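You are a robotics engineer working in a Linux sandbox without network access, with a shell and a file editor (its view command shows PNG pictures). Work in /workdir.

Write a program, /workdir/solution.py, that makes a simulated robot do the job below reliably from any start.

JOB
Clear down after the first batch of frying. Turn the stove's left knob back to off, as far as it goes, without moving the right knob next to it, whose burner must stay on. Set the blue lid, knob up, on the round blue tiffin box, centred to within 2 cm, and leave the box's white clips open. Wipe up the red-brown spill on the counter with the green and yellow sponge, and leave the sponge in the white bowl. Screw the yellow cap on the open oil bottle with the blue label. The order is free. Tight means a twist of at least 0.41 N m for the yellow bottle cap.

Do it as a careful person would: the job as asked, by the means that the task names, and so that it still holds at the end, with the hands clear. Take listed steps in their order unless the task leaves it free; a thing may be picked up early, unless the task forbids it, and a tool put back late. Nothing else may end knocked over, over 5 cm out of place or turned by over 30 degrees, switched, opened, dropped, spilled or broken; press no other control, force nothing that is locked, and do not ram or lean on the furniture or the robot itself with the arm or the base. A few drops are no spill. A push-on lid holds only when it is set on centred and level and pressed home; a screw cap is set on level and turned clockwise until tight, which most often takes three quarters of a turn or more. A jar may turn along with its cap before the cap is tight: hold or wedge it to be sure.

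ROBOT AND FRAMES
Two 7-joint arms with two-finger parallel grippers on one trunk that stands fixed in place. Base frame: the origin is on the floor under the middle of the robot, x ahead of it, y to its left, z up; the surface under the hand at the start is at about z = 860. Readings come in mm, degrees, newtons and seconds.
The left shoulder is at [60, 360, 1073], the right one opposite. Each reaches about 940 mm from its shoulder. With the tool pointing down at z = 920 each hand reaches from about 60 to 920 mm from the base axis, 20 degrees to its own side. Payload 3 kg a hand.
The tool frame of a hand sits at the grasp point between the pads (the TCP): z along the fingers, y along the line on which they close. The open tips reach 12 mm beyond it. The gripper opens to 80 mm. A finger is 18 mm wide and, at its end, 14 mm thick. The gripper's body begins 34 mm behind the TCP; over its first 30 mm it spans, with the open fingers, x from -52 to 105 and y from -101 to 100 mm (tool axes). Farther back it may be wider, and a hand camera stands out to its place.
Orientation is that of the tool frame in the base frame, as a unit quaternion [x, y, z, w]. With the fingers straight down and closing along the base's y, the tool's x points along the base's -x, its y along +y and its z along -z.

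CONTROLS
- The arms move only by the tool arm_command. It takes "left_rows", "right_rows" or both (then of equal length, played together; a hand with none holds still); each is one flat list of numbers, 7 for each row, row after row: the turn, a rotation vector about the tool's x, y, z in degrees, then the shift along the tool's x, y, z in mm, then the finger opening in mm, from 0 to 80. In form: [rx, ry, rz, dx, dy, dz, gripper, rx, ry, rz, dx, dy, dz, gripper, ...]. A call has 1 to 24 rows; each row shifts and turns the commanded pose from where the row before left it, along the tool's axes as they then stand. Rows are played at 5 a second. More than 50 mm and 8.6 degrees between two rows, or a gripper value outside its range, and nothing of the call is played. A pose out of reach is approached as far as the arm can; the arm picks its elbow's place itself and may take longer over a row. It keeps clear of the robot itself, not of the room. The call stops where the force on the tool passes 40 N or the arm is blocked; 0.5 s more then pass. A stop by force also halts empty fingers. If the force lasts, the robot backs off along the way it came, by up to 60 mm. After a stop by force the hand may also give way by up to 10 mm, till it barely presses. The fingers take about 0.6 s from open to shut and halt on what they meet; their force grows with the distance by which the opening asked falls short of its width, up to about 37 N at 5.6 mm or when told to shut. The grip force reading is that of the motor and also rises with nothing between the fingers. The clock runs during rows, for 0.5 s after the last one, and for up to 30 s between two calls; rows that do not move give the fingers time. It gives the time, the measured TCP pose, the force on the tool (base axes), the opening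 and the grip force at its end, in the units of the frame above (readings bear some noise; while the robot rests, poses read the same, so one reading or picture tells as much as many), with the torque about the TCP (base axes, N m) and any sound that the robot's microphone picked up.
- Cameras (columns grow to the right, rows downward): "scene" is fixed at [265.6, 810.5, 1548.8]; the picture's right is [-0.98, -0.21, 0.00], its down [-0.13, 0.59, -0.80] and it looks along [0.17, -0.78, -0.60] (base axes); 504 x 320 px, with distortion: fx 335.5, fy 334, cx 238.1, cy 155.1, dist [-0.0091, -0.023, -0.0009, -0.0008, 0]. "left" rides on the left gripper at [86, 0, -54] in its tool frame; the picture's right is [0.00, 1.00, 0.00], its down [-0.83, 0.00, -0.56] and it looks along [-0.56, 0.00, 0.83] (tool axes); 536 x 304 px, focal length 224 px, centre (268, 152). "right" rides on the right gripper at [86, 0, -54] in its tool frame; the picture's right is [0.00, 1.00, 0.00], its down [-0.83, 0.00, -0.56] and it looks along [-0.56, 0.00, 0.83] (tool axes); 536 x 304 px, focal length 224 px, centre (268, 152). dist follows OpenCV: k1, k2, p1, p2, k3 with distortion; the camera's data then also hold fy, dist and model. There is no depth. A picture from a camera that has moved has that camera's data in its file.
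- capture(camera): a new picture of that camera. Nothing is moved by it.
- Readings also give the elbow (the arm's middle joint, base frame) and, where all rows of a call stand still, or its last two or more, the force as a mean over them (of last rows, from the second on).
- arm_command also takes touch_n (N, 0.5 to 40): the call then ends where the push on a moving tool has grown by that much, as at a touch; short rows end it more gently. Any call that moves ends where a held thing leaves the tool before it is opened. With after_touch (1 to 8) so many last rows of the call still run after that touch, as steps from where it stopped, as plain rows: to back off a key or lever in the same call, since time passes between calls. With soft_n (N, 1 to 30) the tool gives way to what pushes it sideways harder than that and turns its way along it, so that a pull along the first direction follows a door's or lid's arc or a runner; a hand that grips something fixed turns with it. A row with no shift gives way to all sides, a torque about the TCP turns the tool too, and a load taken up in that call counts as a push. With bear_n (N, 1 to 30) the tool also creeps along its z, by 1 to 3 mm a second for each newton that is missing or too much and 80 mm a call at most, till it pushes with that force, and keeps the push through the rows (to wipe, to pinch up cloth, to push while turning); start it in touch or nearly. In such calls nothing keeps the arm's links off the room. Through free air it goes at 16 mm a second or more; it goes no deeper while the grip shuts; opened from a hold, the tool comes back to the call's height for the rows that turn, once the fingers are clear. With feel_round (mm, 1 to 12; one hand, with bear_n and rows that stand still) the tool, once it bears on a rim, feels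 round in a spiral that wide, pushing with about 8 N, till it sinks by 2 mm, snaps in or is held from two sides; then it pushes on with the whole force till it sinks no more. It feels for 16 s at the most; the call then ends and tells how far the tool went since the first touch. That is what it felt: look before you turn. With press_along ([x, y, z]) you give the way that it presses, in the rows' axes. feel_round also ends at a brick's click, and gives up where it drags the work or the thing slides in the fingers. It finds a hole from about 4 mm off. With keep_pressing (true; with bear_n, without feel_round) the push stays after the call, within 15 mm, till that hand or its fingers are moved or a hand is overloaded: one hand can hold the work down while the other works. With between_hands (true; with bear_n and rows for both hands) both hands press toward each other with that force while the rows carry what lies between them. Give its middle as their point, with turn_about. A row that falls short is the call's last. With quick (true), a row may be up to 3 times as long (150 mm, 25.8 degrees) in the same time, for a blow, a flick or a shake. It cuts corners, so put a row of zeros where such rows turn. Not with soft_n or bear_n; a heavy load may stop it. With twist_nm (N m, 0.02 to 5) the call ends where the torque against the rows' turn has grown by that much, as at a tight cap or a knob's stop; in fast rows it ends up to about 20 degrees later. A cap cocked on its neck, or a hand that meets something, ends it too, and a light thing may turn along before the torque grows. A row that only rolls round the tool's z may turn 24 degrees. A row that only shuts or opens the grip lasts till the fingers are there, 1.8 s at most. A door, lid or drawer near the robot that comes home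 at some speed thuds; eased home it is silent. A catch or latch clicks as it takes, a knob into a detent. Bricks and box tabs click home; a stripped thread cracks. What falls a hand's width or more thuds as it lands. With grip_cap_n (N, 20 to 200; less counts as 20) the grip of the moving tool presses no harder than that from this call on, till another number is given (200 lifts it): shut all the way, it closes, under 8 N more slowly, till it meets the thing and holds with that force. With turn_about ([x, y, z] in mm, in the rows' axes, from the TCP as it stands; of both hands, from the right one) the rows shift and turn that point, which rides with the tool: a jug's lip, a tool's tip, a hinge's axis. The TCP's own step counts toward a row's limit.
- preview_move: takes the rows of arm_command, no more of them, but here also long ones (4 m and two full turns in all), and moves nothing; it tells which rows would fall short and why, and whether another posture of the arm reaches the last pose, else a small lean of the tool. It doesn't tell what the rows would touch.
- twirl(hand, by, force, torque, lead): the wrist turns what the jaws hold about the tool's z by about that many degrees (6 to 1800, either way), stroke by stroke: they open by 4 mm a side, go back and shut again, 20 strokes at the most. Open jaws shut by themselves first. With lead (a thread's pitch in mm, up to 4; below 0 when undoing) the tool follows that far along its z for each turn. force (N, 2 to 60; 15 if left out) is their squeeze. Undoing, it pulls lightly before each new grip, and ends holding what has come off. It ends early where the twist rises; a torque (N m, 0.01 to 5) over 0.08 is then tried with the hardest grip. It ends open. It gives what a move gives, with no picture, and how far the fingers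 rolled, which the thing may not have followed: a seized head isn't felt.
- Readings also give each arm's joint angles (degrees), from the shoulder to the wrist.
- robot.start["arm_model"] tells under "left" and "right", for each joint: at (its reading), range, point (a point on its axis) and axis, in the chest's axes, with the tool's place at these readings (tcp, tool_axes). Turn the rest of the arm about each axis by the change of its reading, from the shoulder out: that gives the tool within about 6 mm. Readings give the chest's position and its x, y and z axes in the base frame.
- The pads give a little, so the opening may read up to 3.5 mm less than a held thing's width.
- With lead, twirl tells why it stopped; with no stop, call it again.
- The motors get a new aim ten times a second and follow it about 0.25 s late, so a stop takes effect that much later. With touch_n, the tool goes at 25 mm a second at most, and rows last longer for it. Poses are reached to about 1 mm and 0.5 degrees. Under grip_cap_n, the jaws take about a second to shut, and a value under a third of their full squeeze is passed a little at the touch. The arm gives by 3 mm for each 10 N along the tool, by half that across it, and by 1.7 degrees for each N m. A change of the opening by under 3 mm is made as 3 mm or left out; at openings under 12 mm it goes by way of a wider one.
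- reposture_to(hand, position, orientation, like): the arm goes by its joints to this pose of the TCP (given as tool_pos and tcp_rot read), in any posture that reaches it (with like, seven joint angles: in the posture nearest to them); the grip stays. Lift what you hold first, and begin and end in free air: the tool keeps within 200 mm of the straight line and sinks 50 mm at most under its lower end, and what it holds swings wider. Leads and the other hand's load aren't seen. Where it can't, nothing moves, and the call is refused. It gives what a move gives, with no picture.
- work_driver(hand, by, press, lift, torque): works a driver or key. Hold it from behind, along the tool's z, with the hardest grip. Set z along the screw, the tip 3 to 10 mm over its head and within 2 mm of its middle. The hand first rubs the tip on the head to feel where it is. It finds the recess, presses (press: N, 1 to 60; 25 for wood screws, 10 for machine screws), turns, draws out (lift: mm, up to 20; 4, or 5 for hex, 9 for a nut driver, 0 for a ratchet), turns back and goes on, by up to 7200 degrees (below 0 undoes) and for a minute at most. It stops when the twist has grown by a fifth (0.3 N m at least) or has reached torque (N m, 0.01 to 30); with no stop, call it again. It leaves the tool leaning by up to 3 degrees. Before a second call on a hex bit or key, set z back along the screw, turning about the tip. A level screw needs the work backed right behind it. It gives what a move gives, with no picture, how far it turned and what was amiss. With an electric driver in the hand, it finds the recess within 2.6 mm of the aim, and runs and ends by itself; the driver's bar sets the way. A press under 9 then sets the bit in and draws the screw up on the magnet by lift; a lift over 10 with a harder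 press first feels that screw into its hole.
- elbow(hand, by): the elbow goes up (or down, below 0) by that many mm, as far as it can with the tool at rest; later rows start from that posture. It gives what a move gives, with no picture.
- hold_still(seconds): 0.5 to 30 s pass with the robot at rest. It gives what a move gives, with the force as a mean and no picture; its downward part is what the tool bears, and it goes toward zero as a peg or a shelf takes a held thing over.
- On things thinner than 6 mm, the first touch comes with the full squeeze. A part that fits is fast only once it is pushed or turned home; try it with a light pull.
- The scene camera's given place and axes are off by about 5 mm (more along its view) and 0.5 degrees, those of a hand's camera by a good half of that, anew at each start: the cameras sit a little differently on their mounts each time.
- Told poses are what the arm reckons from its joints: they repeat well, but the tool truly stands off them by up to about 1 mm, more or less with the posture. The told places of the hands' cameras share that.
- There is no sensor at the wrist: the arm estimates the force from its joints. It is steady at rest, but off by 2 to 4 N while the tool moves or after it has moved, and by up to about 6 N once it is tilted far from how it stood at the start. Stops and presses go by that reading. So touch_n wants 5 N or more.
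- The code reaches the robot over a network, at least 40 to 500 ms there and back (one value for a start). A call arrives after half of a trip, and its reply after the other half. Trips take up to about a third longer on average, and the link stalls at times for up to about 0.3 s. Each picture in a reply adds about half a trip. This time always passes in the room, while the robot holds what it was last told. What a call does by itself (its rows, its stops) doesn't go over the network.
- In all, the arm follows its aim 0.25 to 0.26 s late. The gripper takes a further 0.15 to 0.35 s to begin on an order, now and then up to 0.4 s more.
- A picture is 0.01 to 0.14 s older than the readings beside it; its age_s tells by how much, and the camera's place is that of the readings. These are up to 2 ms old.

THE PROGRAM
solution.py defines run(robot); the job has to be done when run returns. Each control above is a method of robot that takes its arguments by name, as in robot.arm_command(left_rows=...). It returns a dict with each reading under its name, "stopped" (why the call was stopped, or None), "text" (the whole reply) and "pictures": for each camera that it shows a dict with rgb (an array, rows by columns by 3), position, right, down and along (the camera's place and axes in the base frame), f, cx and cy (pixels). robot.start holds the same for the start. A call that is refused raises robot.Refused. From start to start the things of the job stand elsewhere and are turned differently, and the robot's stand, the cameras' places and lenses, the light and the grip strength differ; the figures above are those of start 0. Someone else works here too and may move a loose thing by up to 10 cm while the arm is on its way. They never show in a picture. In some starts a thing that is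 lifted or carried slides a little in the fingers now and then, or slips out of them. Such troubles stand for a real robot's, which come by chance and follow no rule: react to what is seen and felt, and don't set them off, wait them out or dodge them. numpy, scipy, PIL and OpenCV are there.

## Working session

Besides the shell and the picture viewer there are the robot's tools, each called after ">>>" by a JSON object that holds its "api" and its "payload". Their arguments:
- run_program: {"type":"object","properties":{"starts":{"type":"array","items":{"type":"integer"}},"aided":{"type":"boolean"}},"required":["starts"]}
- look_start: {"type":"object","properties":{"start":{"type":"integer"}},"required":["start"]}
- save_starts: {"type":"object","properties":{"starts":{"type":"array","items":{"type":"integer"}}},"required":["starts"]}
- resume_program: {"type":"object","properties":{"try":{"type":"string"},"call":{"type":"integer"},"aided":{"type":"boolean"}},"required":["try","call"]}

Start 0 reads:
t: 0.0
left_tool_pos: [500.8, 137.7, 1220.9]
left_tcp_rot: [0.001, 1.0, 0.0, 0.001]
left_wrist_force: [0.0, 0.0, 0.0]
left_wrist_torque: [0.0, 0.0, 0.0]
left_finger_gap: 79.9
left_finger_force: 0.0
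left_joint angles: [18.5, -12.4, 7.4, 110.3, 1.6, 81.9, 25.4]
left_elbow: [67.9, 346.0, 1399.1]
right_tool_pos: [505.1, -213.2, 1200.7]
right_tcp_rot: [0.0, 1.0, 0.0, -0.001]
right_wrist_force: [0.0, 0.0, 0.0]
right_wrist_torque: [0.0, 0.0, 0.0]
right_finger_gap: 79.9
right_finger_force: 0.1
right_joint angles: [7.2, -16.9, 9.5, 117.6, 2.8, 79.3, 15.8]
right_elbow: [43.8, -347.9, 1399.1]
chest position: [0.1, -0.2, 1072.9]
chest axes: [[1.0, 0.0, 0.0], [0.0, 1.0, 0.0], [0.0, 0.0, 1.0]]
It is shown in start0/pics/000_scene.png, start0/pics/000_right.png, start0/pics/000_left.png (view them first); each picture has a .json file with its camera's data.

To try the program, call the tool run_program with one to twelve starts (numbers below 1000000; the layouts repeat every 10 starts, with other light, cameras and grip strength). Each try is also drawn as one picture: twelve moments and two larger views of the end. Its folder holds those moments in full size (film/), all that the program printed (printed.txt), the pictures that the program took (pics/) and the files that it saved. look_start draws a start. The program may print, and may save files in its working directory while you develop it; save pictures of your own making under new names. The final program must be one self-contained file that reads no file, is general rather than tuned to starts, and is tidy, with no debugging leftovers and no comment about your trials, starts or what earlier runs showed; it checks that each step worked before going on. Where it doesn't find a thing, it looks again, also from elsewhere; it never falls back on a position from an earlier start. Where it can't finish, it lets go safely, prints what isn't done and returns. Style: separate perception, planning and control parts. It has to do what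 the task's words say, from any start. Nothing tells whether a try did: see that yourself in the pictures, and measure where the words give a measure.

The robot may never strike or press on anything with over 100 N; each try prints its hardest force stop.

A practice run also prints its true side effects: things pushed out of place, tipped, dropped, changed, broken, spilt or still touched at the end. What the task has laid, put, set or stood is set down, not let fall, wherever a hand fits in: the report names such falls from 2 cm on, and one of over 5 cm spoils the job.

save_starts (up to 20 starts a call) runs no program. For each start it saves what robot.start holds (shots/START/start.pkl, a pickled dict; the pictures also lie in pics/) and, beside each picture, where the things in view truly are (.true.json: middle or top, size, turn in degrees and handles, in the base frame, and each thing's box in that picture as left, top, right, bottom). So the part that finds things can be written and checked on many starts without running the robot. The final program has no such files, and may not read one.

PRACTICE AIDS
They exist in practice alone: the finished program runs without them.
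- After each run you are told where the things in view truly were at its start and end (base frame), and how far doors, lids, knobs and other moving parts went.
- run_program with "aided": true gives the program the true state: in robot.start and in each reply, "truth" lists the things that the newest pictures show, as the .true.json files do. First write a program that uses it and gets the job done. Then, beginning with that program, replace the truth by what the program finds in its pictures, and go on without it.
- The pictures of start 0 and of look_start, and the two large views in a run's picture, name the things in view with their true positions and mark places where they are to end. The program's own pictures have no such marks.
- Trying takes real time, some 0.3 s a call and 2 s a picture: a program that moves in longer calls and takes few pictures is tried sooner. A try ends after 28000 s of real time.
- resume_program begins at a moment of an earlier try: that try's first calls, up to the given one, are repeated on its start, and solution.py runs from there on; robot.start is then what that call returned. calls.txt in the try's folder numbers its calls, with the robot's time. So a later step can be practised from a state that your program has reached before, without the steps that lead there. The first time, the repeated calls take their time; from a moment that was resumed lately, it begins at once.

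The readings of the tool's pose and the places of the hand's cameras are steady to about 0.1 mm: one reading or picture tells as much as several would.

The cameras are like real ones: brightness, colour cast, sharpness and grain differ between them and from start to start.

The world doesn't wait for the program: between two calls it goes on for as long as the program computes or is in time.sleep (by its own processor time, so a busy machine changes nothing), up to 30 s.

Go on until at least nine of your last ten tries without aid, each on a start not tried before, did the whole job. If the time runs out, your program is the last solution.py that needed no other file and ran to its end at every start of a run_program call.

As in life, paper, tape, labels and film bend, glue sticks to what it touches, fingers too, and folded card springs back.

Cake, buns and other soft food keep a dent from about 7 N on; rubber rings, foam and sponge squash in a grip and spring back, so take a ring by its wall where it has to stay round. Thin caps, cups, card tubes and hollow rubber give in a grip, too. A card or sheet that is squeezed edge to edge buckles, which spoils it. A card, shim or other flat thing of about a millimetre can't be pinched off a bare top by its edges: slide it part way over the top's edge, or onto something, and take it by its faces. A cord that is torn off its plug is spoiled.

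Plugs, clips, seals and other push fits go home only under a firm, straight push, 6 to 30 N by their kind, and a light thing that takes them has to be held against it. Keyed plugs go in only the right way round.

```bash
cd /workdir; ls -laR . | head -50; cat start0/pics/*.json; nproc; free -g; python3 -c "import cv2, scipy, numpy; print(cv2.__version__, scipy.__version__, numpy.__version__)"; pip list 2>/dev/null
```

```text
.:
total 16
drwxr-xr-x  4 agent agent 4096 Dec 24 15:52 .
drwxr-xr-x 22 root  root  4096 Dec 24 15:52 ..
drwxr-xr-x  2 agent agent 4096 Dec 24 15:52 pics
drwxr-xr-x  3 agent agent 4096 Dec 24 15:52 start0

./pics:
total 8
drwxr-xr-x 2 agent agent 4096 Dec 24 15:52 .
drwxr-xr-x 4 agent agent 4096 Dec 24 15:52 ..

./start0:
total 12
drwxr-xr-x 3 agent agent 4096 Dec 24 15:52 .
drwxr-xr-x 4 agent agent 4096 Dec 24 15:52 ..
drwxr-xr-x 2 agent agent 4096 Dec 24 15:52 pics

./start0/pics:
total 768
drwxr-xr-x 2 agent agent   4096 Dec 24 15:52 .
drwxr-xr-x 3 agent agent   4096 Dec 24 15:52 ..
-rw-r--r-- 1 agent agent    195 Jan  1  1970 000_left.json
-rw-r--r-- 1 agent agent 249337 Jan  1  1970 000_left.png
-rw-r--r-- 1 agent agent    194 Jan  1  1970 000_right.json
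-rw-r--r-- 1 agent agent 247622 Jan  1  1970 000_right.png
-rw-r--r-- 1 agent agent    275 Jan  1  1970 000_scene.json
-rw-r--r-- 1 agent agent 264870 Jan  1  1970 000_scene.png
{"position": [414.1, 138.3, 1275.5], "right": [0.0008, 1.0, -0.0002], "down": [0.8255, -0.0005, 0.5643], "along": [0.5644, -0.0006, -0.8255], "f": 224.2, "cx": 268.0, "cy": 152.0, "age_s": 0.129}{"position": [419.3, -214.0, 1255.7], "right": [-0.0012, 1.0, -0.0002], "down": [0.8277, 0.001, 0.5612], "along": [0.5612, 0.0005, -0.8277], "f": 224.2, "cx": 268.0, "cy": 152.0, "age_s": 0.133}{"position": [265.6, 810.5, 1548.8], "right": [-0.9768, -0.214, 0.0], "down": [-0.1285, 0.5864, -0.7998], "along": [0.1711, -0.7812, -0.6003], "f": 335.5, "cx": 238.1, "cy": 155.1, "fy": 334.0, "dist": [-0.0091, -0.023, -0.0009, -0.0008, 0], "model": "radial", "age_s": 0.11}2
               total        used        free      shared  buff/cache   available
Mem:               3           0           3           0           0           3
Swap:              0           0           0
4.12.0 1.16.1 2.3.5
```

View /workdir/start0/pics/000_scene.png

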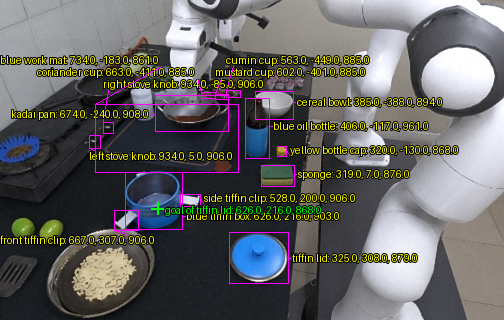

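View /workdir/start0/pics/000_right.png

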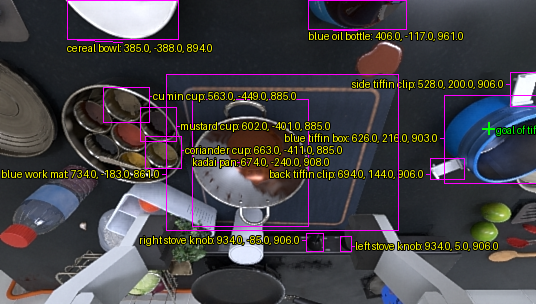

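View /workdir/start0/pics/000_left.png

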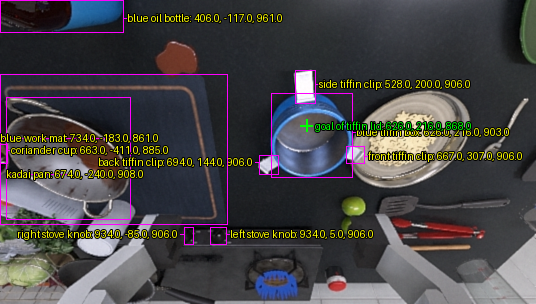

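>>> {"api": "save_starts", "payload": {"starts": [0,1,2,3,4,5,6,7,8,9,10,11,12,13,14,15,16,17,18,19]}}

```text
shots/0: start.pkl, pics/000_scene.true.json, pics/000_right.true.json, pics/000_left.true.json
shots/1: start.pkl, pics/000_scene.true.json, pics/000_right.true.json, pics/000_left.true.json
shots/2: start.pkl, pics/000_scene.true.json, pics/000_right.true.json, pics/000_left.true.json
shots/3: start.pkl, pics/000_scene.true.json, pics/000_right.true.json, pics/000_left.true.json
shots/4: start.pkl, pics/000_scene.true.json, pics/000_right.true.json, pics/000_left.true.json
shots/5: start.pkl, pics/000_scene.true.json, pics/000_right.true.json, pics/000_left.true.json
shots/6: start.pkl, pics/000_scene.true.json, pics/000_right.true.json, pics/000_left.true.json
shots/7: start.pkl, pics/000_scene.true.json, pics/000_right.true.json, pics/000_left.true.json
shots/8: start.pkl, pics/000_scene.true.json, pics/000_right.true.json, pics/000_left.true.json
shots/9: start.pkl, pics/000_scene.true.json, pics/000_right.true.json, pics/000_left.true.json
shots/10: start.pkl, pics/000_scene.true.json, pics/000_right.true.json, pics/000_left.true.json
shots/11: start.pkl, pics/000_scene.true.json, pics/000_right.true.json, pics/000_left.true.json
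shots/12: start.pkl, pics/000_scene.true.json, pics/000_right.true.json, pics/000_left.true.json
shots/13: start.pkl, pics/000_scene.true.json, pics/000_right.true.json, pics/000_left.true.json
shots/14: start.pkl, pics/000_scene.true.json, pics/000_right.true.json, pics/000_left.true.json
shots/15: start.pkl, pics/000_scene.true.json, pics/000_right.true.json, pics/000_left.true.json
shots/16: start.pkl, pics/000_scene.true.json, pics/000_right.true.json, pics/000_left.true.json
shots/17: start.pkl, pics/000_scene.true.json, pics/000_right.true.json, pics/000_left.true.json
shots/18: start.pkl, pics/000_scene.true.json, pics/000_right.true.json, pics/000_left.true.json
shots/19: start.pkl, pics/000_scene.true.json, pics/000_right.true.json, pics/000_left.true.json
```

```bash
cd /workdir; ls -R shots/0; cat shots/0/pics/000_scene.true.json; echo; cat shots/0/pics/000_right.true.json; python3 -c "
import pickle
d=pickle.load(open('shots/0/start.pkl','rb'))
for k,v in d.items():
    if k=='pictures':
        for c,p in v.items(): print(c,{a:(b if a!='rgb' else b.shape) for a,b in p.items()})
    else: print(k,':',v)
"
```

```text
shots/0:
pics
start.pkl

shots/0/pics:
000_left.json
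000_left.png
000_left.true.json
000_right.json
000_right.png
000_right.true.json
000_scene.json
000_scene.png
000_scene.true.json
{"time_s": 0.0, "things": [{"name": "left stove knob", "centre": [934.0, 5.0, 906.0], "handles": [[928.0, 5.0, 906.0]], "moves": "turns", "axis": [-1.0, 0.0, 0.0], "pivot": [944.0, 5.0, 906.0], "now": 90.0, "shut_open": [0.0, 170.0], "box": [89, 135, 100, 148]}, {"name": "tiffin lid", "centre": [325.0, 308.0, 879.0], "size": [140.0, 140.0, 38.0], "yaw": 164.0, "tilt": 0, "foot_top_z": [860.0, 898.0], "box": [229, 232, 288, 283]}, {"name": "blue tiffin box", "centre": [626.0, 216.0, 903.0], "size": [138.0, 138.0, 86.0], "yaw": -175.0, "tilt": 0, "foot_top_z": [860.0, 946.0], "box": [125, 172, 182, 229]}, {"name": "sponge", "centre": [319.0, 7.0, 876.0], "corners": [[370.0, -12.0, 863.0], [356.0, 47.0, 877.0], [268.0, 26.0, 889.0], [282.0, -33.0, 877.0]], "top_z": 892.0, "box": [261, 165, 294, 186]}, {"name": "blue oil bottle", "centre": [406.0, -117.0, 961.0], "size": [71.0, 71.0, 202.0], "yaw": -8.0, "tilt": 0, "foot_top_z": [860.0, 1062.0], "box": [245, 98, 269, 158]}, {"name": "right stove knob", "centre": [934.0, -85.0, 906.0], "handles": [[928.0, -85.0, 906.0]], "moves": "turns", "axis": [-1.0, 0.0, 0.0], "pivot": [944.0, -85.0, 906.0], "now": 90.0, "shut_open": [0.0, 170.0], "box": [103, 122, 113, 133]}, {"name": "side tiffin clip", "centre": [528.0, 200.0, 906.0], "handles": [[518.0, 198.0, 897.0]], "moves": "turns", "axis": [0.16, -0.99, 0.0], "pivot": [554.0, 204.0, 912.0], "now": 100.0, "shut_open": [0.0, 100.0], "box": [180, 194, 200, 206]}, {"name": "kadai pan", "centre": [674.0, -240.0, 908.0], "size": [207.0, 282.0, 93.0], "yaw": -90.0, "tilt": 0, "foot_top_z": [861.0, 955.0], "box": [155, 95, 228, 131]}, {"name": "back tiffin clip",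 "centre": [694.0, 144.0, 906.0], "handles": [[701.0, 137.0, 897.0]], "moves": "turns", "axis": [0.73, 0.69, 0.0], "pivot": [676.0, 163.0, 912.0], "now": 100.0, "shut_open": [0.0, 100.0]}, {"name": "cereal bowl", "centre": [385.0, -388.0, 894.0], "size": [150.0, 148.0, 68.0], "yaw": -125.0, "tilt": 0, "foot_top_z": [860.0, 928.0], "box": [255, 91, 293, 119]}, {"name": "mustard cup", "centre": [602.0, -401.0, 885.0], "size": [60.0, 60.0, 40.0], "yaw": -90.0, "tilt": 1, "foot_top_z": [865.0, 906.0], "box": [215, 94, 228, 99]}, {"name": "yellow bottle cap", "centre": [320.0, -130.0, 868.0], "size": [33.0, 33.0, 17.0], "yaw": -90.0, "tilt": 0, "foot_top_z": [860.0, 877.0], "box": [277, 146, 286, 156]}, {"name": "front tiffin clip", "centre": [667.0, 307.0, 906.0], "handles": [[671.0, 315.0, 897.0]], "moves": "turns", "axis": [-0.91, 0.42, 0.0], "pivot": [656.0, 282.0, 912.0], "now": 100.0, "shut_open": [0.0, 100.0], "box": [114, 210, 138, 230]}, {"name": "cumin cup", "centre": [563.0, -449.0, 885.0], "size": [60.0, 60.0, 40.0], "yaw": -90.0, "tilt": 1, "foot_top_z": [865.0, 905.0], "box": [226, 90, 240, 97]}, {"name": "coriander cup", "centre": [663.0, -411.0, 885.0], "size": [60.0, 60.0, 40.0], "yaw": -90.0, "tilt": 1, "foot_top_z": [865.0, 906.0], "box": [201, 92, 215, 98]}, {"name": "blue work mat", "centre": [734.0, -183.0, 861.0], "size": [410.0, 420.0, 2.0], "yaw": -90.0, "tilt": 0, "foot_top_z": [860.0, 861.0], "box": [95, 104, 238, 172]}]}
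{"time_s": 0.0, "things": [{"name": "left stove knob", "centre": [934.0, 5.0, 906.0], "handles": [[928.0, 5.0, 906.0]], "moves": "turns", "axis": [-1.0, 0.0, 0.0], "pivot": [944.0, 5.0, 906.0], "now": 90.0, "shut_open": [0.0, 170.0], "box": [340, 236, 351, 251]}, {"name": "tiffin lid", "centre": [325.0, 308.0, 879.0], "size": [140.0, 140.0, 38.0], "yaw": 164.0, "tilt": 0, "foot_top_z": [860.0, 898.0]}, {"name": "blue tiffin box", "centre": [626.0, 216.0, 903.0], "size": [138.0, 138.0, 86.0], "yaw": -175.0, "tilt": 0, "foot_top_z": [860.0, 946.0], "box": [444, 95, 536, 183]}, {"name": "sponge", "centre": [319.0, 7.0, 876.0], "corners": [[370.0, -12.0, 863.0], [356.0, 47.0, 877.0], [268.0, 26.0, 889.0], [282.0, -33.0, 877.0]], "top_z": 892.0}, {"name": "blue oil bottle", "centre": [406.0, -117.0, 961.0], "size": [71.0, 71.0, 202.0], "yaw": -8.0, "tilt": 0, "foot_top_z": [860.0, 1062.0], "box": [308, 0, 406, 29]}, {"name": "right stove knob", "centre": [934.0, -85.0, 906.0], "handles": [[928.0, -85.0, 906.0]], "moves": "turns", "axis": [-1.0, 0.0, 0.0], "pivot": [944.0, -85.0, 906.0], "now": 90.0, "shut_open": [0.0, 170.0], "box": [306, 233, 323, 251]}, {"name": "side tiffin clip", "centre": [528.0, 200.0, 906.0], "handles": [[518.0, 198.0, 897.0]], "moves": "turns", "axis": [0.16, -0.99, 0.0], "pivot": [554.0, 204.0, 912.0], "now": 100.0, "shut_open": [0.0, 100.0], "box": [510, 72, 536, 106]}, {"name": "kadai pan", "centre": [674.0, -240.0, 908.0], "size": [207.0, 282.0, 93.0], "yaw": -90.0, "tilt": 0, "foot_top_z": [861.0, 955.0], "box": [192, 99, 308, 226]}, {"name": "back tiffin clip", "centre": [694.0, 144.0, 906.0], "handles": [[701.0, 137.0, 897.0]], "moves": "turns", "axis": [0.73, 0.69, 0.0], "pivot": [676.0, 163.0, 912.0], "now": 100.0, "shut_open": [0.0, 100.0],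 "box": [430, 158, 464, 179]}, {"name": "cereal bowl", "centre": [385.0, -388.0, 894.0], "size": [150.0, 148.0, 68.0], "yaw": -125.0, "tilt": 0, "foot_top_z": [860.0, 928.0], "box": [67, 0, 178, 39]}, {"name": "mustard cup", "centre": [602.0, -401.0, 885.0], "size": [60.0, 60.0, 40.0], "yaw": -90.0, "tilt": 1, "foot_top_z": [865.0, 906.0], "box": [140, 107, 176, 141]}, {"name": "yellow bottle cap", "centre": [320.0, -130.0, 868.0], "size": [33.0, 33.0, 17.0], "yaw": -90.0, "tilt": 0, "foot_top_z": [860.0, 877.0]}, {"name": "front tiffin clip", "centre": [667.0, 307.0, 906.0], "handles": [[671.0, 315.0, 897.0]], "moves": "turns", "axis": [-0.91, 0.42, 0.0], "pivot": [656.0, 282.0, 912.0], "now": 100.0, "shut_open": [0.0, 100.0]}, {"name": "cumin cup", "centre": [563.0, -449.0, 885.0], "size": [60.0, 60.0, 40.0], "yaw": -90.0, "tilt": 1, "foot_top_z": [865.0, 905.0], "box": [103, 87, 149, 122]}, {"name": "coriander cup", "centre": [663.0, -411.0, 885.0], "size": [60.0, 60.0, 40.0], "yaw": -90.0, "tilt": 1, "foot_top_z": [865.0, 906.0], "box": [145, 136, 181, 168]}, {"name": "blue work mat", "centre": [734.0, -183.0, 861.0], "size": [410.0, 420.0, 2.0], "yaw": -90.0, "tilt": 0, "foot_top_z": [860.0, 861.0], "box": [166, 74, 398, 230]}]}stopped : None
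text : t: 0.0
left_tool_pos: [500.8, 137.7, 1220.9]
left_tcp_rot: [0.001, 1.0, 0.0, 0.001]
left_wrist_force: [0.0, 0.0, 0.0]
left_wrist_torque: [0.0, 0.0, 0.0]
left_finger_gap: 79.9
left_finger_force: 0.0
left_joint angles: [18.5, -12.4, 7.4, 110.3, 1.6, 81.9, 25.4]
left_elbow: [67.9, 346.0, 1399.1]
right_tool_pos: [505.1, -213.2, 1200.7]
right_tcp_rot: [0.0, 1.0, 0.0, -0.001]
right_wrist_force: [0.0, 0.0, 0.0]
right_wrist_torque: [0.0, 0.0, 0.0]
right_finger_gap: 79.9
right_finger_force: 0.1
right_joint angles: [7.2, -16.9, 9.5, 117.6, 2.8, 79.3, 15.8]
right_elbow: [43.8, -347.9, 1399.1]
chest position: [0.1, -0.2, 1072.9]
chest axes: [[1.0, 0.0, 0.0], [0.0, 1.0, 0.0], [0.0, 0.0, 1.0]]
t : 0.0
left_tool_pos : [500.8, 137.7, 1220.9]
left_tcp_rot : [0.001, 1.0, 0.0, 0.001]
left_wrist_force : [0.0, 0.0, 0.0]
left_wrist_torque : [0.0, 0.0, 0.0]
left_finger_gap : 79.9
left_finger_force : 0.0
left_joint angles : [18.5, -12.4, 7.4, 110.3, 1.6, 81.9, 25.4]
left_elbow : [67.9, 346.0, 1399.1]
right_tool_pos : [505.1, -213.2, 1200.7]
right_tcp_rot : [0.0, 1.0, 0.0, -0.001]
right_wrist_force : [0.0, 0.0, 0.0]
right_wrist_torque : [0.0, 0.0, 0.0]
right_finger_gap : 79.9
right_finger_force : 0.1
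right_joint angles : [7.2, -16.9, 9.5, 117.6, 2.8, 79.3, 15.8]
right_elbow : [43.8, -347.9, 1399.1]
chest position : [0.1, -0.2, 1072.9]
chest axes : [[1.0, 0.0, 0.0], [0.0, 1.0, 0.0], [0.0, 0.0, 1.0]]
scene {'position': array([ 265.6,  810.5, 1548.8]), 'right': array([-0.9768, -0.214 ,  0.    ]), 'down': array([-0.1285,  0.5864, -0.7998]), 'along': array([ 0.1711, -0.7812, -0.6003]), 'f': 335.5, 'cx': 238.1, 'cy': 155.1, 'fy': 334.0, 'dist': array([-0.0091, -0.023 , -0.0009, -0.0008,  0.    ]), 'model': 'radial', 'age_s': 0.11, 'rgb': (320, 504, 3)}
right {'position': array([ 419.3, -214. , 1255.7]), 'right': array([-1.2e-03,  1.0e+00, -2.0e-04]), 'down': array([0.8277, 0.001 , 0.5612]), 'along': array([ 5.612e-01,  5.000e-04, -8.277e-01]), 'f': 224.2, 'cx': 268.0, 'cy': 152.0, 'age_s': 0.133, 'rgb': (304, 536, 3)}
left {'position': array([ 414.1,  138.3, 1275.5]), 'right': array([ 8.e-04,  1.e+00, -2.e-04]), 'down': array([ 8.255e-01, -5.000e-04,  5.643e-01]), 'along': array([ 5.644e-01, -6.000e-04, -8.255e-01]), 'f': 224.2, 'cx': 268.0, 'cy': 152.0, 'age_s': 0.129, 'rgb': (304, 536, 3)}
arm_model : {'left': {'at': [18.49, -12.4, 7.36, 110.26, 1.57, 81.94, 25.37], 'range': [[-164.0, 164.0], [-99.0, 99.0], [-164.0, 164.0], [6.0, 174.0], [-164.0, 164.0], [-33.0, 179.0], [-209.0, 119.0]], 'point': [[60.0, 360.0, 0.0], [60.0, 360.0, 0.0], [-4.4, 381.5, 308.6], [68.1, 346.2, 326.2], [420.7, 175.6, 354.8], [420.7, 175.6, 354.8], [500.4, 137.8, 247.9]], 'axis': [[0.0, 0.0, -1.0], [0.3172, 0.9484, 0.0], [0.2037, -0.0681, -0.9767], [0.4333, 0.9008, 0.0275], [-0.8942, 0.4259, 0.1383], [0.4301, 0.9028, 0.0005], [-0.0019, 0.0004, 1.0]], 'slides': [False, False, False, False, False, False, False], 'tcp': [500.6, 137.7, 147.9], 'tool_axes': [[-1.0, 0.0017, -0.0019], [0.0017, 1.0, -0.0004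], [0.0019, -0.0004, -1.0]]}, 'right': {'at': [7.23, -16.92, 9.55, 117.56, 2.85, 79.28, 15.83], 'range': [[-164.0, 164.0], [-99.0, 99.0], [-164.0, 164.0], [6.0, 174.0], [-164.0, 164.0], [-33.0, 179.0], [-209.0, 119.0]], 'point': [[60.0, -360.0, 0.0], [60.0, -360.0, 0.0], [-31.3, -371.6, 302.3], [44.2, -348.2, 326.0], [420.9, -237.1, 334.7], [420.9, -237.1, 334.7], [505.3, -213.1, 227.5]], 'axis': [[0.0, 0.0, 1.0], [-0.1258, 0.9921, 0.0], [-0.2888, -0.0366, 0.9567], [-0.2815, 0.9583, -0.0483], [0.9449, 0.2681, -0.1881], [-0.2729, 0.9621, 0.0005], [-0.0021, -0.0001, -1.0]], 'slides': [False, False, False, False, False, False, False], 'tcp': [505.1, -213.1, 127.5], 'tool_axes': [[-1.0, -0.0001, 0.0021], [-0.0001, 1.0, -0.0001], [-0.0021, -0.0001, -1.0]]}}
```

```bash
cd /workdir; mkdir -p dev; cat > dev/summ.py <<'E'
import pickle, json, numpy as np, cv2
names=['left stove knob','right stove knob','tiffin lid','blue tiffin box','sponge','blue oil bottle','yellow bottle cap','cereal bowl','kadai pan','blue work mat']
for s in range(20):
    d=pickle.load(open(f'shots/{s}/start.pkl','rb'))
    th={}
    for c in ['scene','left','right']:
        for t in json.load(open(f'shots/{s}/pics/000_{c}.true.json'))['things']: th[t['name']]=t
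    print('---',s,d['left_tool_pos'],d['right_tool_pos'],d['pictures']['scene']['position'],d['pictures']['scene']['along'],d['pictures']['scene']['f'], d['pictures']['left']['f'], d['chest position'])
    if s<12:
      for n,t in th.items():
        if n in names or 'cup' not in n:
            print('  ',n,t['centre'],t.get('size',''),t.get('yaw',''),t.get('now',''),t.get('axis',''),t.get('corners',''))
for k in range(2):
  ims=[]
  for s in range(k*10,k*10+10):
    d=pickle.load(open(f'shots/{s}/start.pkl','rb'))
    ims.append(d['pictures']['scene']['rgb'][:,:,::-1])
  ims+= [np.zeros_like(ims[0])]*2
  cv2.imwrite(f'dev/scenes{k}.png',np.vstack([np.hstack(ims[i*3:i*3+3]) for i in range(4)]))
E
python3 dev/summ.py
```

```text
--- 0 [500.8, 137.7, 1220.9] [505.1, -213.2, 1200.7] [ 265.6  810.5 1548.8] [ 0.1711 -0.7812 -0.6003] 335.5 224.2 [0.1, -0.2, 1072.9]
   left stove knob [934.0, 5.0, 906.0]   90.0 [-1.0, 0.0, 0.0] 
   tiffin lid [325.0, 308.0, 879.0] [140.0, 140.0, 38.0] 164.0   
   blue tiffin box [626.0, 216.0, 903.0] [138.0, 138.0, 86.0] -175.0   
   sponge [319.0, 7.0, 876.0]     [[370.0, -12.0, 863.0], [356.0, 47.0, 877.0], [268.0, 26.0, 889.0], [282.0, -33.0, 877.0]]
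   blue oil bottle [406.0, -117.0, 961.0] [71.0, 71.0, 202.0] -8.0   
   right stove knob [934.0, -85.0, 906.0]   90.0 [-1.0, 0.0, 0.0] 
   side tiffin clip [528.0, 200.0, 906.0]   100.0 [0.16, -0.99, 0.0] 
   kadai pan [674.0, -240.0, 908.0] [207.0, 282.0, 93.0] -90.0   
   back tiffin clip [694.0, 144.0, 906.0]   100.0 [0.73, 0.69, 0.0] 
   cereal bowl [385.0, -388.0, 894.0] [150.0, 148.0, 68.0] -125.0   
   yellow bottle cap [320.0, -130.0, 868.0] [33.0, 33.0, 17.0] -90.0   
   front tiffin clip [667.0, 307.0, 906.0]   100.0 [-0.91, 0.42, 0.0] 
   blue work mat [734.0, -183.0, 861.0] [410.0, 420.0, 2.0] -90.0   
--- 1 [588.6, 202.0, 1255.5] [512.5, -273.4, 1280.2] [ 430.1  776.9 1549.9] [ 0.0083 -0.8228 -0.5683] 376.8 224.2 [-0.1, 0.1, 1072.8]
   left stove knob [934.0, 55.0, 906.0]   90.0 [-1.0, 0.0, 0.0] 
   tiffin lid [320.0, 211.0, 879.0] [140.0, 140.0, 38.0] 171.0   
   blue tiffin box [570.0, 243.0, 903.0] [138.0, 138.0, 86.0] 57.0   
   sponge [318.0, 76.0, 876.0]     [[368.0, 56.0, 877.0], [355.0, 115.0, 863.0], [268.0, 95.0, 863.0], [281.0, 37.0, 863.0]]
   blue oil bottle [314.0, -173.0, 961.0] [71.0, 71.0, 202.0] 41.0   
   right stove knob [934.0, -35.0, 906.0]   90.0 [-1.0, 0.0, 0.0] 
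   front tiffin clip [615.0, 154.0, 906.0]   100.0 [0.89, 0.45, 0.0] 
   back tiffin clip [471.0, 235.0, 906.0]   100.0 [0.08, -1.0, 0.0] 
   side tiffin clip [619.0, 330.0, 906.0]   100.0 [-0.87, 0.49, 0.0] 
   kadai pan [674.0, -190.0, 908.0] [207.0, 282.0, 93.0] -90.0   
   cereal bowl [396.0, -414.0, 894.0] [150.0, 148.0, 68.0] 163.0   
   spice spoon [687.0, -431.0, 907.0] [108.0, 22.0, 7.0] -110.0   
--- 2 [506.9, 257.1, 1284.8] [585.8, -247.1, 1291.7] [ 417.   814.5 1651.5] [ 0.0724 -0.7594 -0.6466] 368.4 224.2 [-0.2, 0.0, 1072.9]
   left stove knob [934.0, 105.0, 906.0]   90.0 [-1.0, 0.0, 0.0] 
   tiffin lid [455.0, 273.0, 879.0] [140.0, 140.0, 38.0] -45.0   
   blue tiffin box [762.0, 283.0, 903.0] [138.0, 138.0, 86.0] 23.0   
   sponge [387.0, 59.0, 876.0]     [[434.0, 85.0, 863.0], [381.0, 112.0, 877.0], [340.0, 33.0, 889.0], [393.0, 5.0, 863.0]]
   blue oil bottle [436.0, -71.0, 961.0] [71.0, 71.0, 202.0] 99.0   
   right stove knob [934.0, 15.0, 906.0]   90.0 [-1.0, 0.0, 0.0] 
   kadai pan [674.0, -140.0, 908.0] [207.0, 282.0, 93.0] -90.0   
   spice spoon [687.0, -381.0, 907.0] [108.0, 22.0, 7.0] -110.0   
   back tiffin clip [675.0, 331.0, 906.0]   100.0 [-0.49, -0.87, 0.0] 
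   red bottle cap [754.0, -534.0, 1017.0] [40.0, 40.0, 18.0] -90.0   
   round spice box [624.0, -359.0, 890.0] [196.0, 196.0, 58.0] -90.0   
--- 3 [541.3, 260.4, 1218.3] [505.3, -217.7, 1235.3] [ 979.8 -531.4 1696.4] [-0.5229  0.5111 -0.6821] 377.7 224.2 [0.1, -0.0, 1073.1]
   left stove knob [934.0, 105.0, 906.0]   90.0 [-1.0, 0.0, 0.0] 
   tiffin lid [386.0, 390.0, 879.0] [140.0, 140.0, 38.0] 142.0   
   blue tiffin box [730.0, 315.0, 903.0] [138.0, 138.0, 86.0] 83.0   
   sponge [362.0, 72.0, 876.0]     [[414.0, 56.0, 863.0], [357.0, 126.0, 877.0], [310.0, 88.0, 863.0], [367.0, 18.0, 863.0]]Traceback (most recent call last):
  File "/workdir/dev/summ.py", line 12, in <module>
    print('  ',n,t['centre'],t.get('size',''),t.get('yaw',''),t.get('now',''),t.get('axis',''),t.get('corners',''))
                 ~^^^^^^^^^^
KeyError: 'centre'
```

View /workdir/dev/scenes0.png

```text
The path /workdir/dev/scenes0.png does not exist. Please provide a valid path.
```

```bash
cd /workdir; cat > dev/summ.py <<'E'
import pickle, json, numpy as np, cv2
names=['left stove knob','tiffin lid','blue tiffin box','sponge','blue oil bottle','yellow bottle cap','cereal bowl','kadai pan']
seen=set()
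for s in range(20):
    d=pickle.load(open(f'shots/{s}/start.pkl','rb'))
    th={}
    for c in ['scene','left','right']:
        for t in json.load(open(f'shots/{s}/pics/000_{c}.true.json'))['things']: th[t['name']]=t
    print('---',s,d['left_tool_pos'],d['right_tool_pos'],d['pictures']['scene']['position'],d['pictures']['scene']['f'], d['pictures']['left']['f'])
    print('   ',[(n.split()[-1],[int(v) for v in th[n]['centre']]) for n in names if n in th])
    for n,t in th.items():
        if n not in seen: seen.add(n); print('NEW',t) if s>0 else 0
for k in range(2):
  ims=[]
  for s in range(k*10,k*10+10):
    d=pickle.load(open(f'shots/{s}/start.pkl','rb'))
    ims.append(d['pictures']['scene']['rgb'][:,:,::-1])
  ims+= [np.zeros_like(ims[0])]*2
  cv2.imwrite(f'dev/scenes{k}.png',np.vstack([np.hstack(ims[i*3:i*3+3]) for i in range(4)]))
E
python3 dev/summ.py
```

```text
--- 0 [500.8, 137.7, 1220.9] [505.1, -213.2, 1200.7] [ 265.6  810.5 1548.8] 335.5 224.2
    [('knob', [934, 5, 906]), ('lid', [325, 308, 879]), ('box', [626, 216, 903]), ('sponge', [319, 7, 876]), ('bottle', [406, -117, 961]), ('cap', [320, -130, 868]), ('bowl', [385, -388, 894]), ('pan', [674, -240, 908])]
--- 1 [588.6, 202.0, 1255.5] [512.5, -273.4, 1280.2] [ 430.1  776.9 1549.9] 376.8 224.2
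    [('knob', [934, 55, 906]), ('lid', [320, 211, 879]), ('box', [570, 243, 903]), ('sponge', [318, 76, 876]), ('bottle', [314, -173, 961]), ('bowl', [396, -414, 894]), ('pan', [674, -190, 908])]
NEW {'name': 'chilli cup', 'centre': [624.0, -409.0, 885.0], 'size': [60.0, 60.0, 40.0], 'yaw': -90.0, 'tilt': 1, 'foot_top_z': [865.0, 905.0], 'box': [187, 95, 217, 125]}
NEW {'name': 'spice spoon', 'centre': [687.0, -431.0, 907.0], 'size': [108.0, 22.0, 7.0], 'yaw': -110.0, 'tilt': 2, 'foot_top_z': [902.0, 912.0], 'box': [172, 130, 220, 149]}
--- 2 [506.9, 257.1, 1284.8] [585.8, -247.1, 1291.7] [ 417.   814.5 1651.5] 368.4 224.2
    [('knob', [934, 105, 906]), ('lid', [455, 273, 879]), ('box', [762, 283, 903]), ('sponge', [387, 59, 876]), ('bottle', [436, -71, 961]), ('pan', [674, -140, 908])]
NEW {'name': 'red bottle cap', 'centre': [754.0, -534.0, 1017.0], 'size': [40.0, 40.0, 18.0], 'yaw': -90.0, 'tilt': 0, 'foot_top_z': [1008.0, 1026.0], 'box': [96, 155, 125, 178]}
NEW {'name': 'round spice box', 'centre': [624.0, -359.0, 890.0], 'size': [196.0, 196.0, 58.0], 'yaw': -90.0, 'tilt': 1, 'foot_top_z': [860.0, 920.0], 'box': [153, 17, 261, 126]}
NEW {'name': 'turmeric cup', 'centre': [685.0, -369.0, 885.0], 'size': [60.0, 60.0, 40.0], 'yaw': -90.0, 'tilt': 1, 'foot_top_z': [864.0, 905.0], 'box': [195, 91, 224, 120]}
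--- 3 [541.3, 260.4, 1218.3] [505.3, -217.7, 1235.3] [ 979.8 -531.4 1696.4] 377.7 224.2
    [('knob', [934, 105, 906]), ('lid', [386, 390, 879]), ('box', [730, 315, 903]), ('sponge', [362, 72, 876]), ('bottle', [412, -147, 961]), ('bowl', [410, -331, 894]), ('pan', [674, -140, 908])]
NEW {'name': 'mixing bowl', 'top': [410.0, -331.0, 868.0], 'size': [54.0, 54.0], 'yaw': 5.0}
--- 4 [510.2, 212.0, 1270.0] [562.9, -270.2, 1205.6] [ 220.8  679.9 1657.9] 338.8 224.2
    [('knob', [934, 5, 906]), ('lid', [349, 285, 879]), ('box', [568, 132, 903]), ('sponge', [275, 72, 876]), ('bottle', [454, -218, 961]), ('bowl', [397, -372, 894]), ('pan', [674, -240, 908])]
NEW {'name': 'salt jar lid', 'centre': [879.0, -256.0, 967.0], 'size': [74.0, 74.0, 17.0], 'yaw': -90.0, 'tilt': 0, 'foot_top_z': [959.0, 976.0], 'box': [255, 217, 291, 246]}
--- 5 [576.7, 199.7, 1227.7] [533.4, -250.7, 1236.2] [  691.3 -1126.2  1856.3] 448.1 224.2
    [('knob', [934, 55, 906]), ('lid', [309, 357, 879]), ('box', [668, 266, 903]), ('sponge', [365, 98, 876]), ('bottle', [314, -169, 961]), ('pan', [674, -190, 908])]
--- 6 [508.8, 218.8, 1250.4] [603.7, -218.0, 1299.9] [ 812.8  770.4 1633.9] 416.9 224.2
    [('knob', [934, 105, 906]), ('lid', [314, 291, 879]), ('box', [515, 253, 903]), ('sponge', [320, 96, 876]), ('bottle', [475, -112, 961]), ('pan', [674, -140, 908])]
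--- 7 [475.0, 245.2, 1206.6] [482.7, -215.6, 1290.7] [  56.4 -697.4 1643.2] 448.1 224.2
    [('knob', [934, 105, 906]), ('lid', [385, 274, 879]), ('box', [599, 272, 903]), ('sponge', [311, 110, 876]), ('bottle', [358, -104, 961]), ('bowl', [318, -315, 894]), ('pan', [674, -140, 908])]
--- 8 [574.5, 363.2, 1251.1] [657.0, -222.8, 1219.9] [ 703.2 -764.5 1559.9] 389.3 224.2
    [('knob', [934, 105, 906]), ('lid', [401, 318, 879]), ('box', [658, 301, 903]), ('sponge', [306, 165, 876]), ('bottle', [400, -71, 961]), ('pan', [674, -140, 908])]
--- 9 [499.5, 285.7, 1237.4] [499.5, -157.4, 1248.3] [ 261.9  979.3 1681. ] 364.3 224.2
    [('knob', [934, 105, 906]), ('lid', [441, 279, 879]), ('box', [428, 489, 903]), ('sponge', [364, 93, 876]), ('bottle', [451, -49, 961]), ('cap', [320, -30, 868]), ('bowl', [330, -183, 894]), ('pan', [674, -140, 908])]
--- 10 [595.8, 237.3, 1224.5] [605.3, -283.2, 1277.1] [ 385.   811.4 1606.5] 409.9 224.2
    [('knob', [934, 5, 906]), ('lid', [325, 308, 879]), ('box', [626, 216, 903]), ('sponge', [319, 7, 876]), ('bottle', [406, -117, 961]), ('pan', [674, -240, 908])]
NEW {'name': 'semolina plate', 'centre': [665.0, 430.0, 873.0], 'size': [230.0, 230.0, 26.0], 'yaw': -90.0, 'tilt': 0, 'foot_top_z': [860.0, 886.0]}
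--- 11 [529.9, 146.8, 1277.2] [551.3, -294.1, 1256.0] [ 603.2 -890.1 1535.8] 407.8 224.2
    [('knob', [934, 55, 906]), ('lid', [320, 211, 879]), ('box', [570, 243, 903]), ('sponge', [318, 76, 876]), ('bottle', [314, -173, 961]), ('pan', [674, -190, 908])]
--- 12 [532.9, 343.4, 1294.8] [510.6, -141.7, 1245.1] [1072.3   95.4 1893.7] 327.8 224.2
    [('knob', [934, 105, 906]), ('lid', [455, 273, 879]), ('box', [762, 283, 903]), ('sponge', [387, 59, 876]), ('bottle', [436, -71, 961]), ('cap', [320, -30, 868]), ('bowl', [345, -338, 894]), ('pan', [674, -140, 908])]
--- 13 [561.8, 254.8, 1254.4] [530.5, -151.4, 1222.7] [ 236.6 1143.8 1821.7] 448.1 224.2
    [('knob', [934, 105, 906]), ('lid', [386, 390, 879]), ('box', [730, 315, 903]), ('sponge', [362, 72, 876]), ('bottle', [412, -147, 961]), ('bowl', [410, -331, 894]), ('pan', [674, -140, 908])]
--- 14 [607.9, 236.6, 1195.2] [489.2, -295.6, 1200.2] [ 908.3 -441.3 1789.2] 312.8 224.2
    [('knob', [934, 5, 906]), ('lid', [349, 285, 879]), ('box', [568, 132, 903]), ('sponge', [275, 72, 876]), ('bottle', [454, -218, 961]), ('bowl', [397, -372, 894]), ('pan', [674, -240, 908])]
--- 15 [497.1, 174.3, 1298.5] [623.5, -293.6, 1265.4] [1062.9  490.2 1817.3] 359.5 224.2
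    [('knob', [934, 55, 906]), ('lid', [309, 357, 879]), ('box', [668, 266, 903]), ('sponge', [365, 98, 876]), ('bottle', [314, -169, 961]), ('pan', [674, -190, 908])]
--- 16 [449.6, 252.5, 1260.9] [445.5, -192.1, 1302.5] [1054.9 -540.2 1709.7] 392.4 224.2
    [('knob', [934, 105, 906]), ('lid', [314, 291, 879]), ('box', [515, 253, 903]), ('sponge', [320, 96, 876]), ('bottle', [475, -112, 961])]
--- 17 [593.2, 318.7, 1246.6] [600.7, -172.1, 1200.6] [ 327.9  843.7 1583.5] 421.6 224.2
    [('knob', [934, 105, 906]), ('lid', [385, 274, 879]), ('box', [599, 272, 903]), ('sponge', [311, 110, 876]), ('bottle', [358, -104, 961]), ('pan', [674, -140, 908])]
--- 18 [485.8, 326.9, 1267.7] [581.4, -225.2, 1256.5] [1057.4   74.5 1838.8] 306.2 224.2
    [('knob', [934, 105, 906]), ('lid', [401, 318, 879]), ('box', [658, 301, 903]), ('sponge', [306, 165, 876]), ('bottle', [400, -71, 961]), ('pan', [674, -140, 908])]
--- 19 [508.2, 322.6, 1244.2] [616.1, -141.6, 1254.7] [ 234.3  999.9 1643.8] 373.5 224.2
    [('knob', [934, 105, 906]), ('lid', [441, 279, 879]), ('box', [428, 489, 903]), ('sponge', [364, 93, 876]), ('bottle', [451, -49, 961]), ('pan', [674, -140, 908])]
```

View /workdir/dev/scenes0.png

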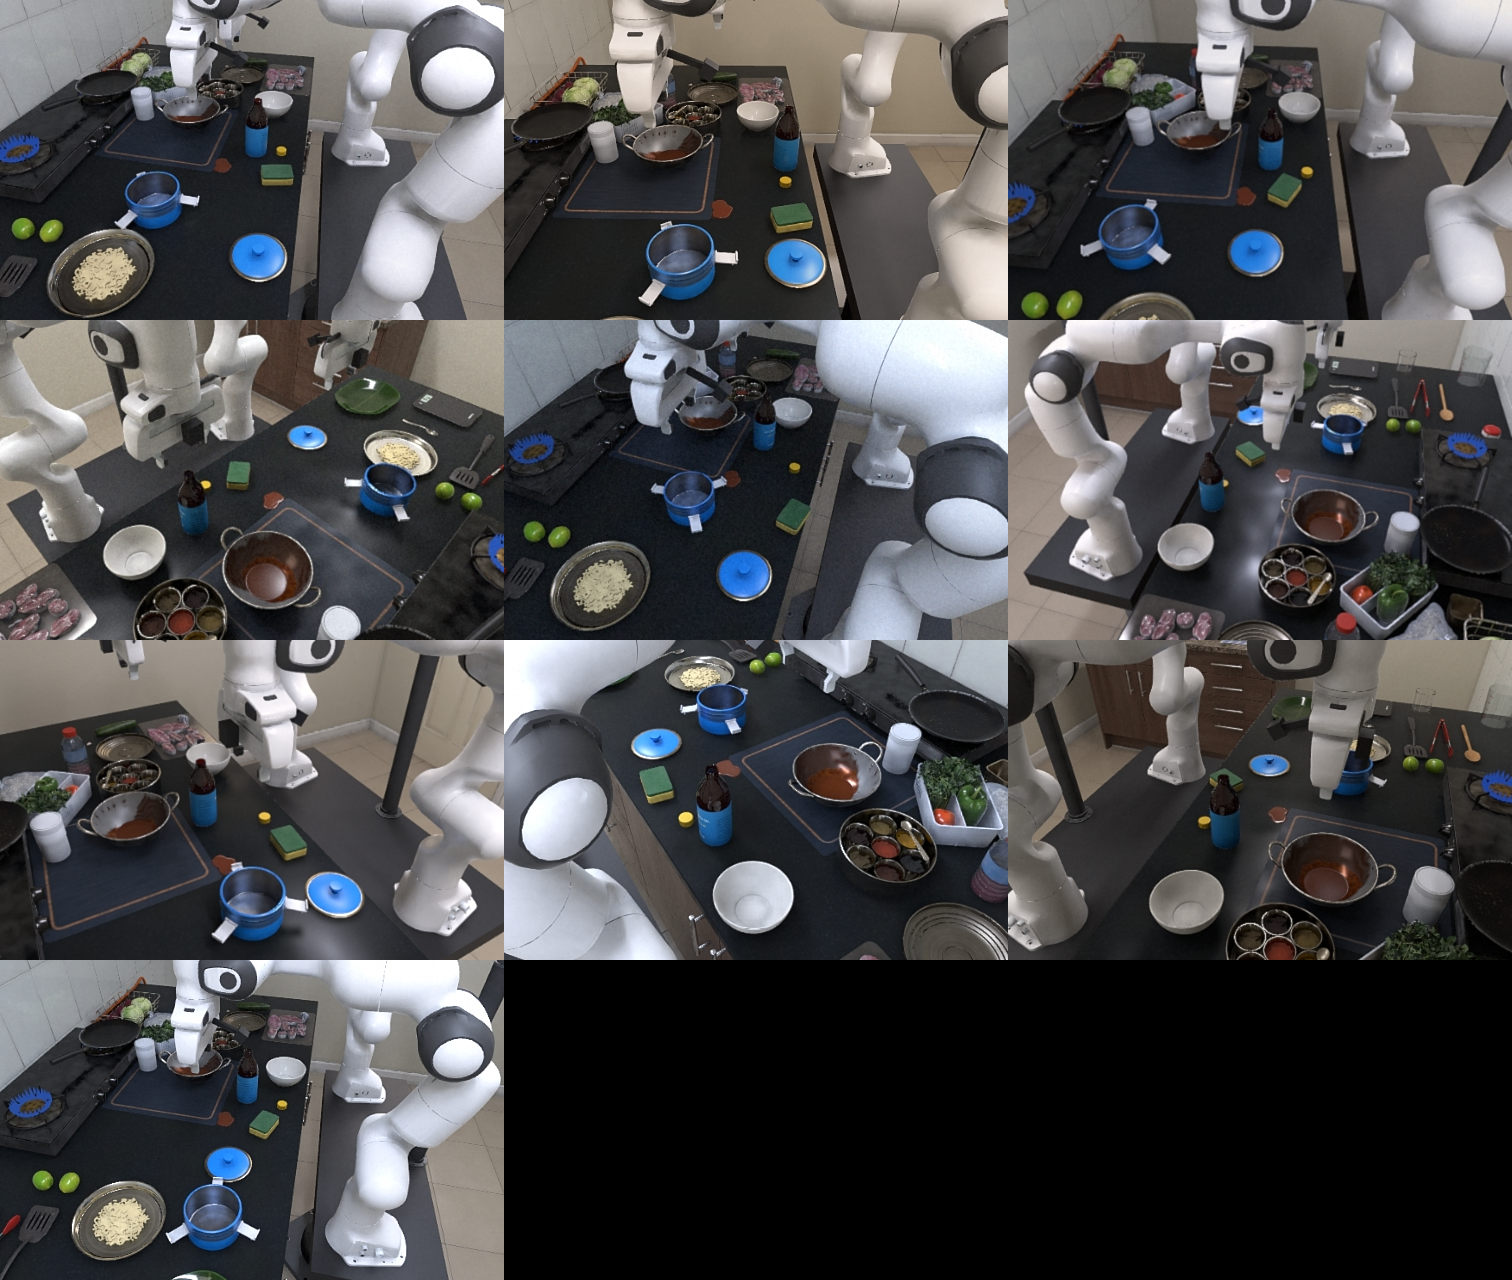

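```bash
cd /workdir; cat > dev/m.py <<'E'
import pickle, json, numpy as np, cv2
ims=[]
for s in range(0,6):
    d=pickle.load(open(f'shots/{s}/start.pkl','rb'))
    ims.append(np.hstack([d['pictures'][c]['rgb'][:,:,::-1] for c in ('right','left')]))
cv2.imwrite('dev/hands.png',np.vstack(ims[:4]))
d=pickle.load(open(f'shots/2/start.pkl','rb'))
cv2.imwrite('dev/a.png',cv2.resize(d['pictures']['left']['rgb'][:,:,::-1],None,fx=3,fy=3,interpolation=cv2.INTER_CUBIC))
E
python3 dev/m.py
```

```text
(no output)
```

View /workdir/dev/hands.png

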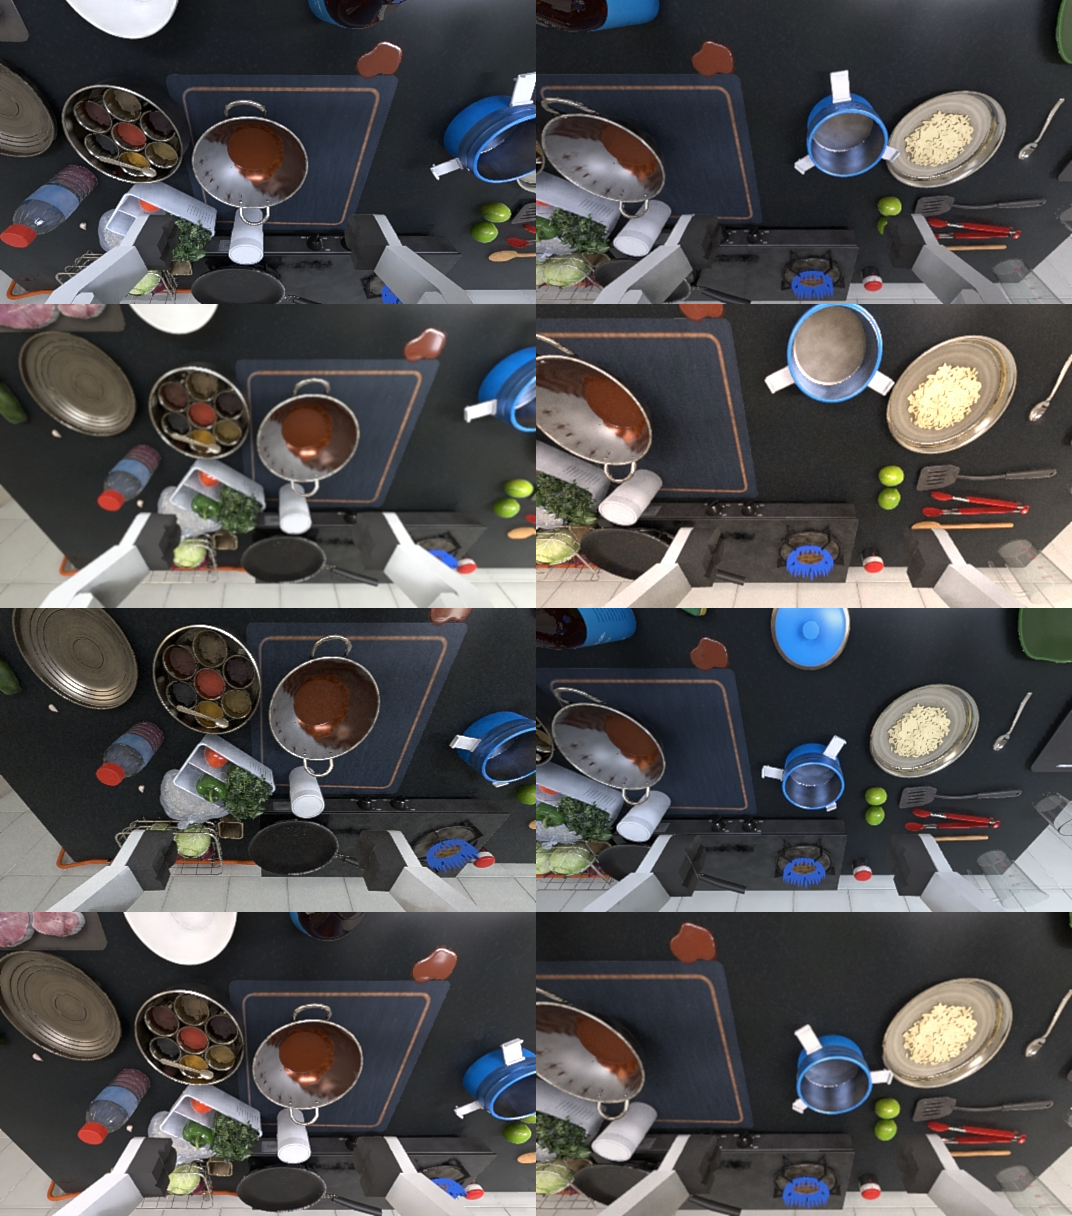

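>>> {"api": "look_start", "payload": {"start": 7}}

```text
t: 0.0
left_tool_pos: [475.0, 245.2, 1206.6]
left_tcp_rot: [-0.002, 1.0, -0.001, 0.001]
left_wrist_force: [0.0, 0.0, 0.0]
left_wrist_torque: [0.0, 0.0, 0.0]
left_finger_gap: 80.0
left_finger_force: 0.1
left_joint angles: [6.0, -23.7, 7.8, 123.0, 3.2, 80.4, 12.7]
left_elbow: [6.9, 354.1, 1395.0]
right_tool_pos: [482.7, -215.6, 1290.7]
right_tcp_rot: [0.0, 1.0, 0.0, 0.0]
right_wrist_force: [0.0, 0.0, 0.0]
right_wrist_torque: [0.0, 0.0, 0.0]
right_finger_gap: 80.0
right_finger_force: 0.1
right_joint angles: [7.0, -18.7, 9.5, 105.9, 3.0, 92.6, 16.1]
right_elbow: [35.1, -349.2, 1398.0]
chest position: [-0.0, 0.0, 1073.1]
chest axes: [[1.0, 0.0, 0.0], [0.0, 1.0, 0.0], [0.0, 0.0, 1.0]]
pictures: runs/002_start7/pics/000_scene.png, runs/002_start7/pics/000_right.png, runs/002_start7/pics/000_left.png
```

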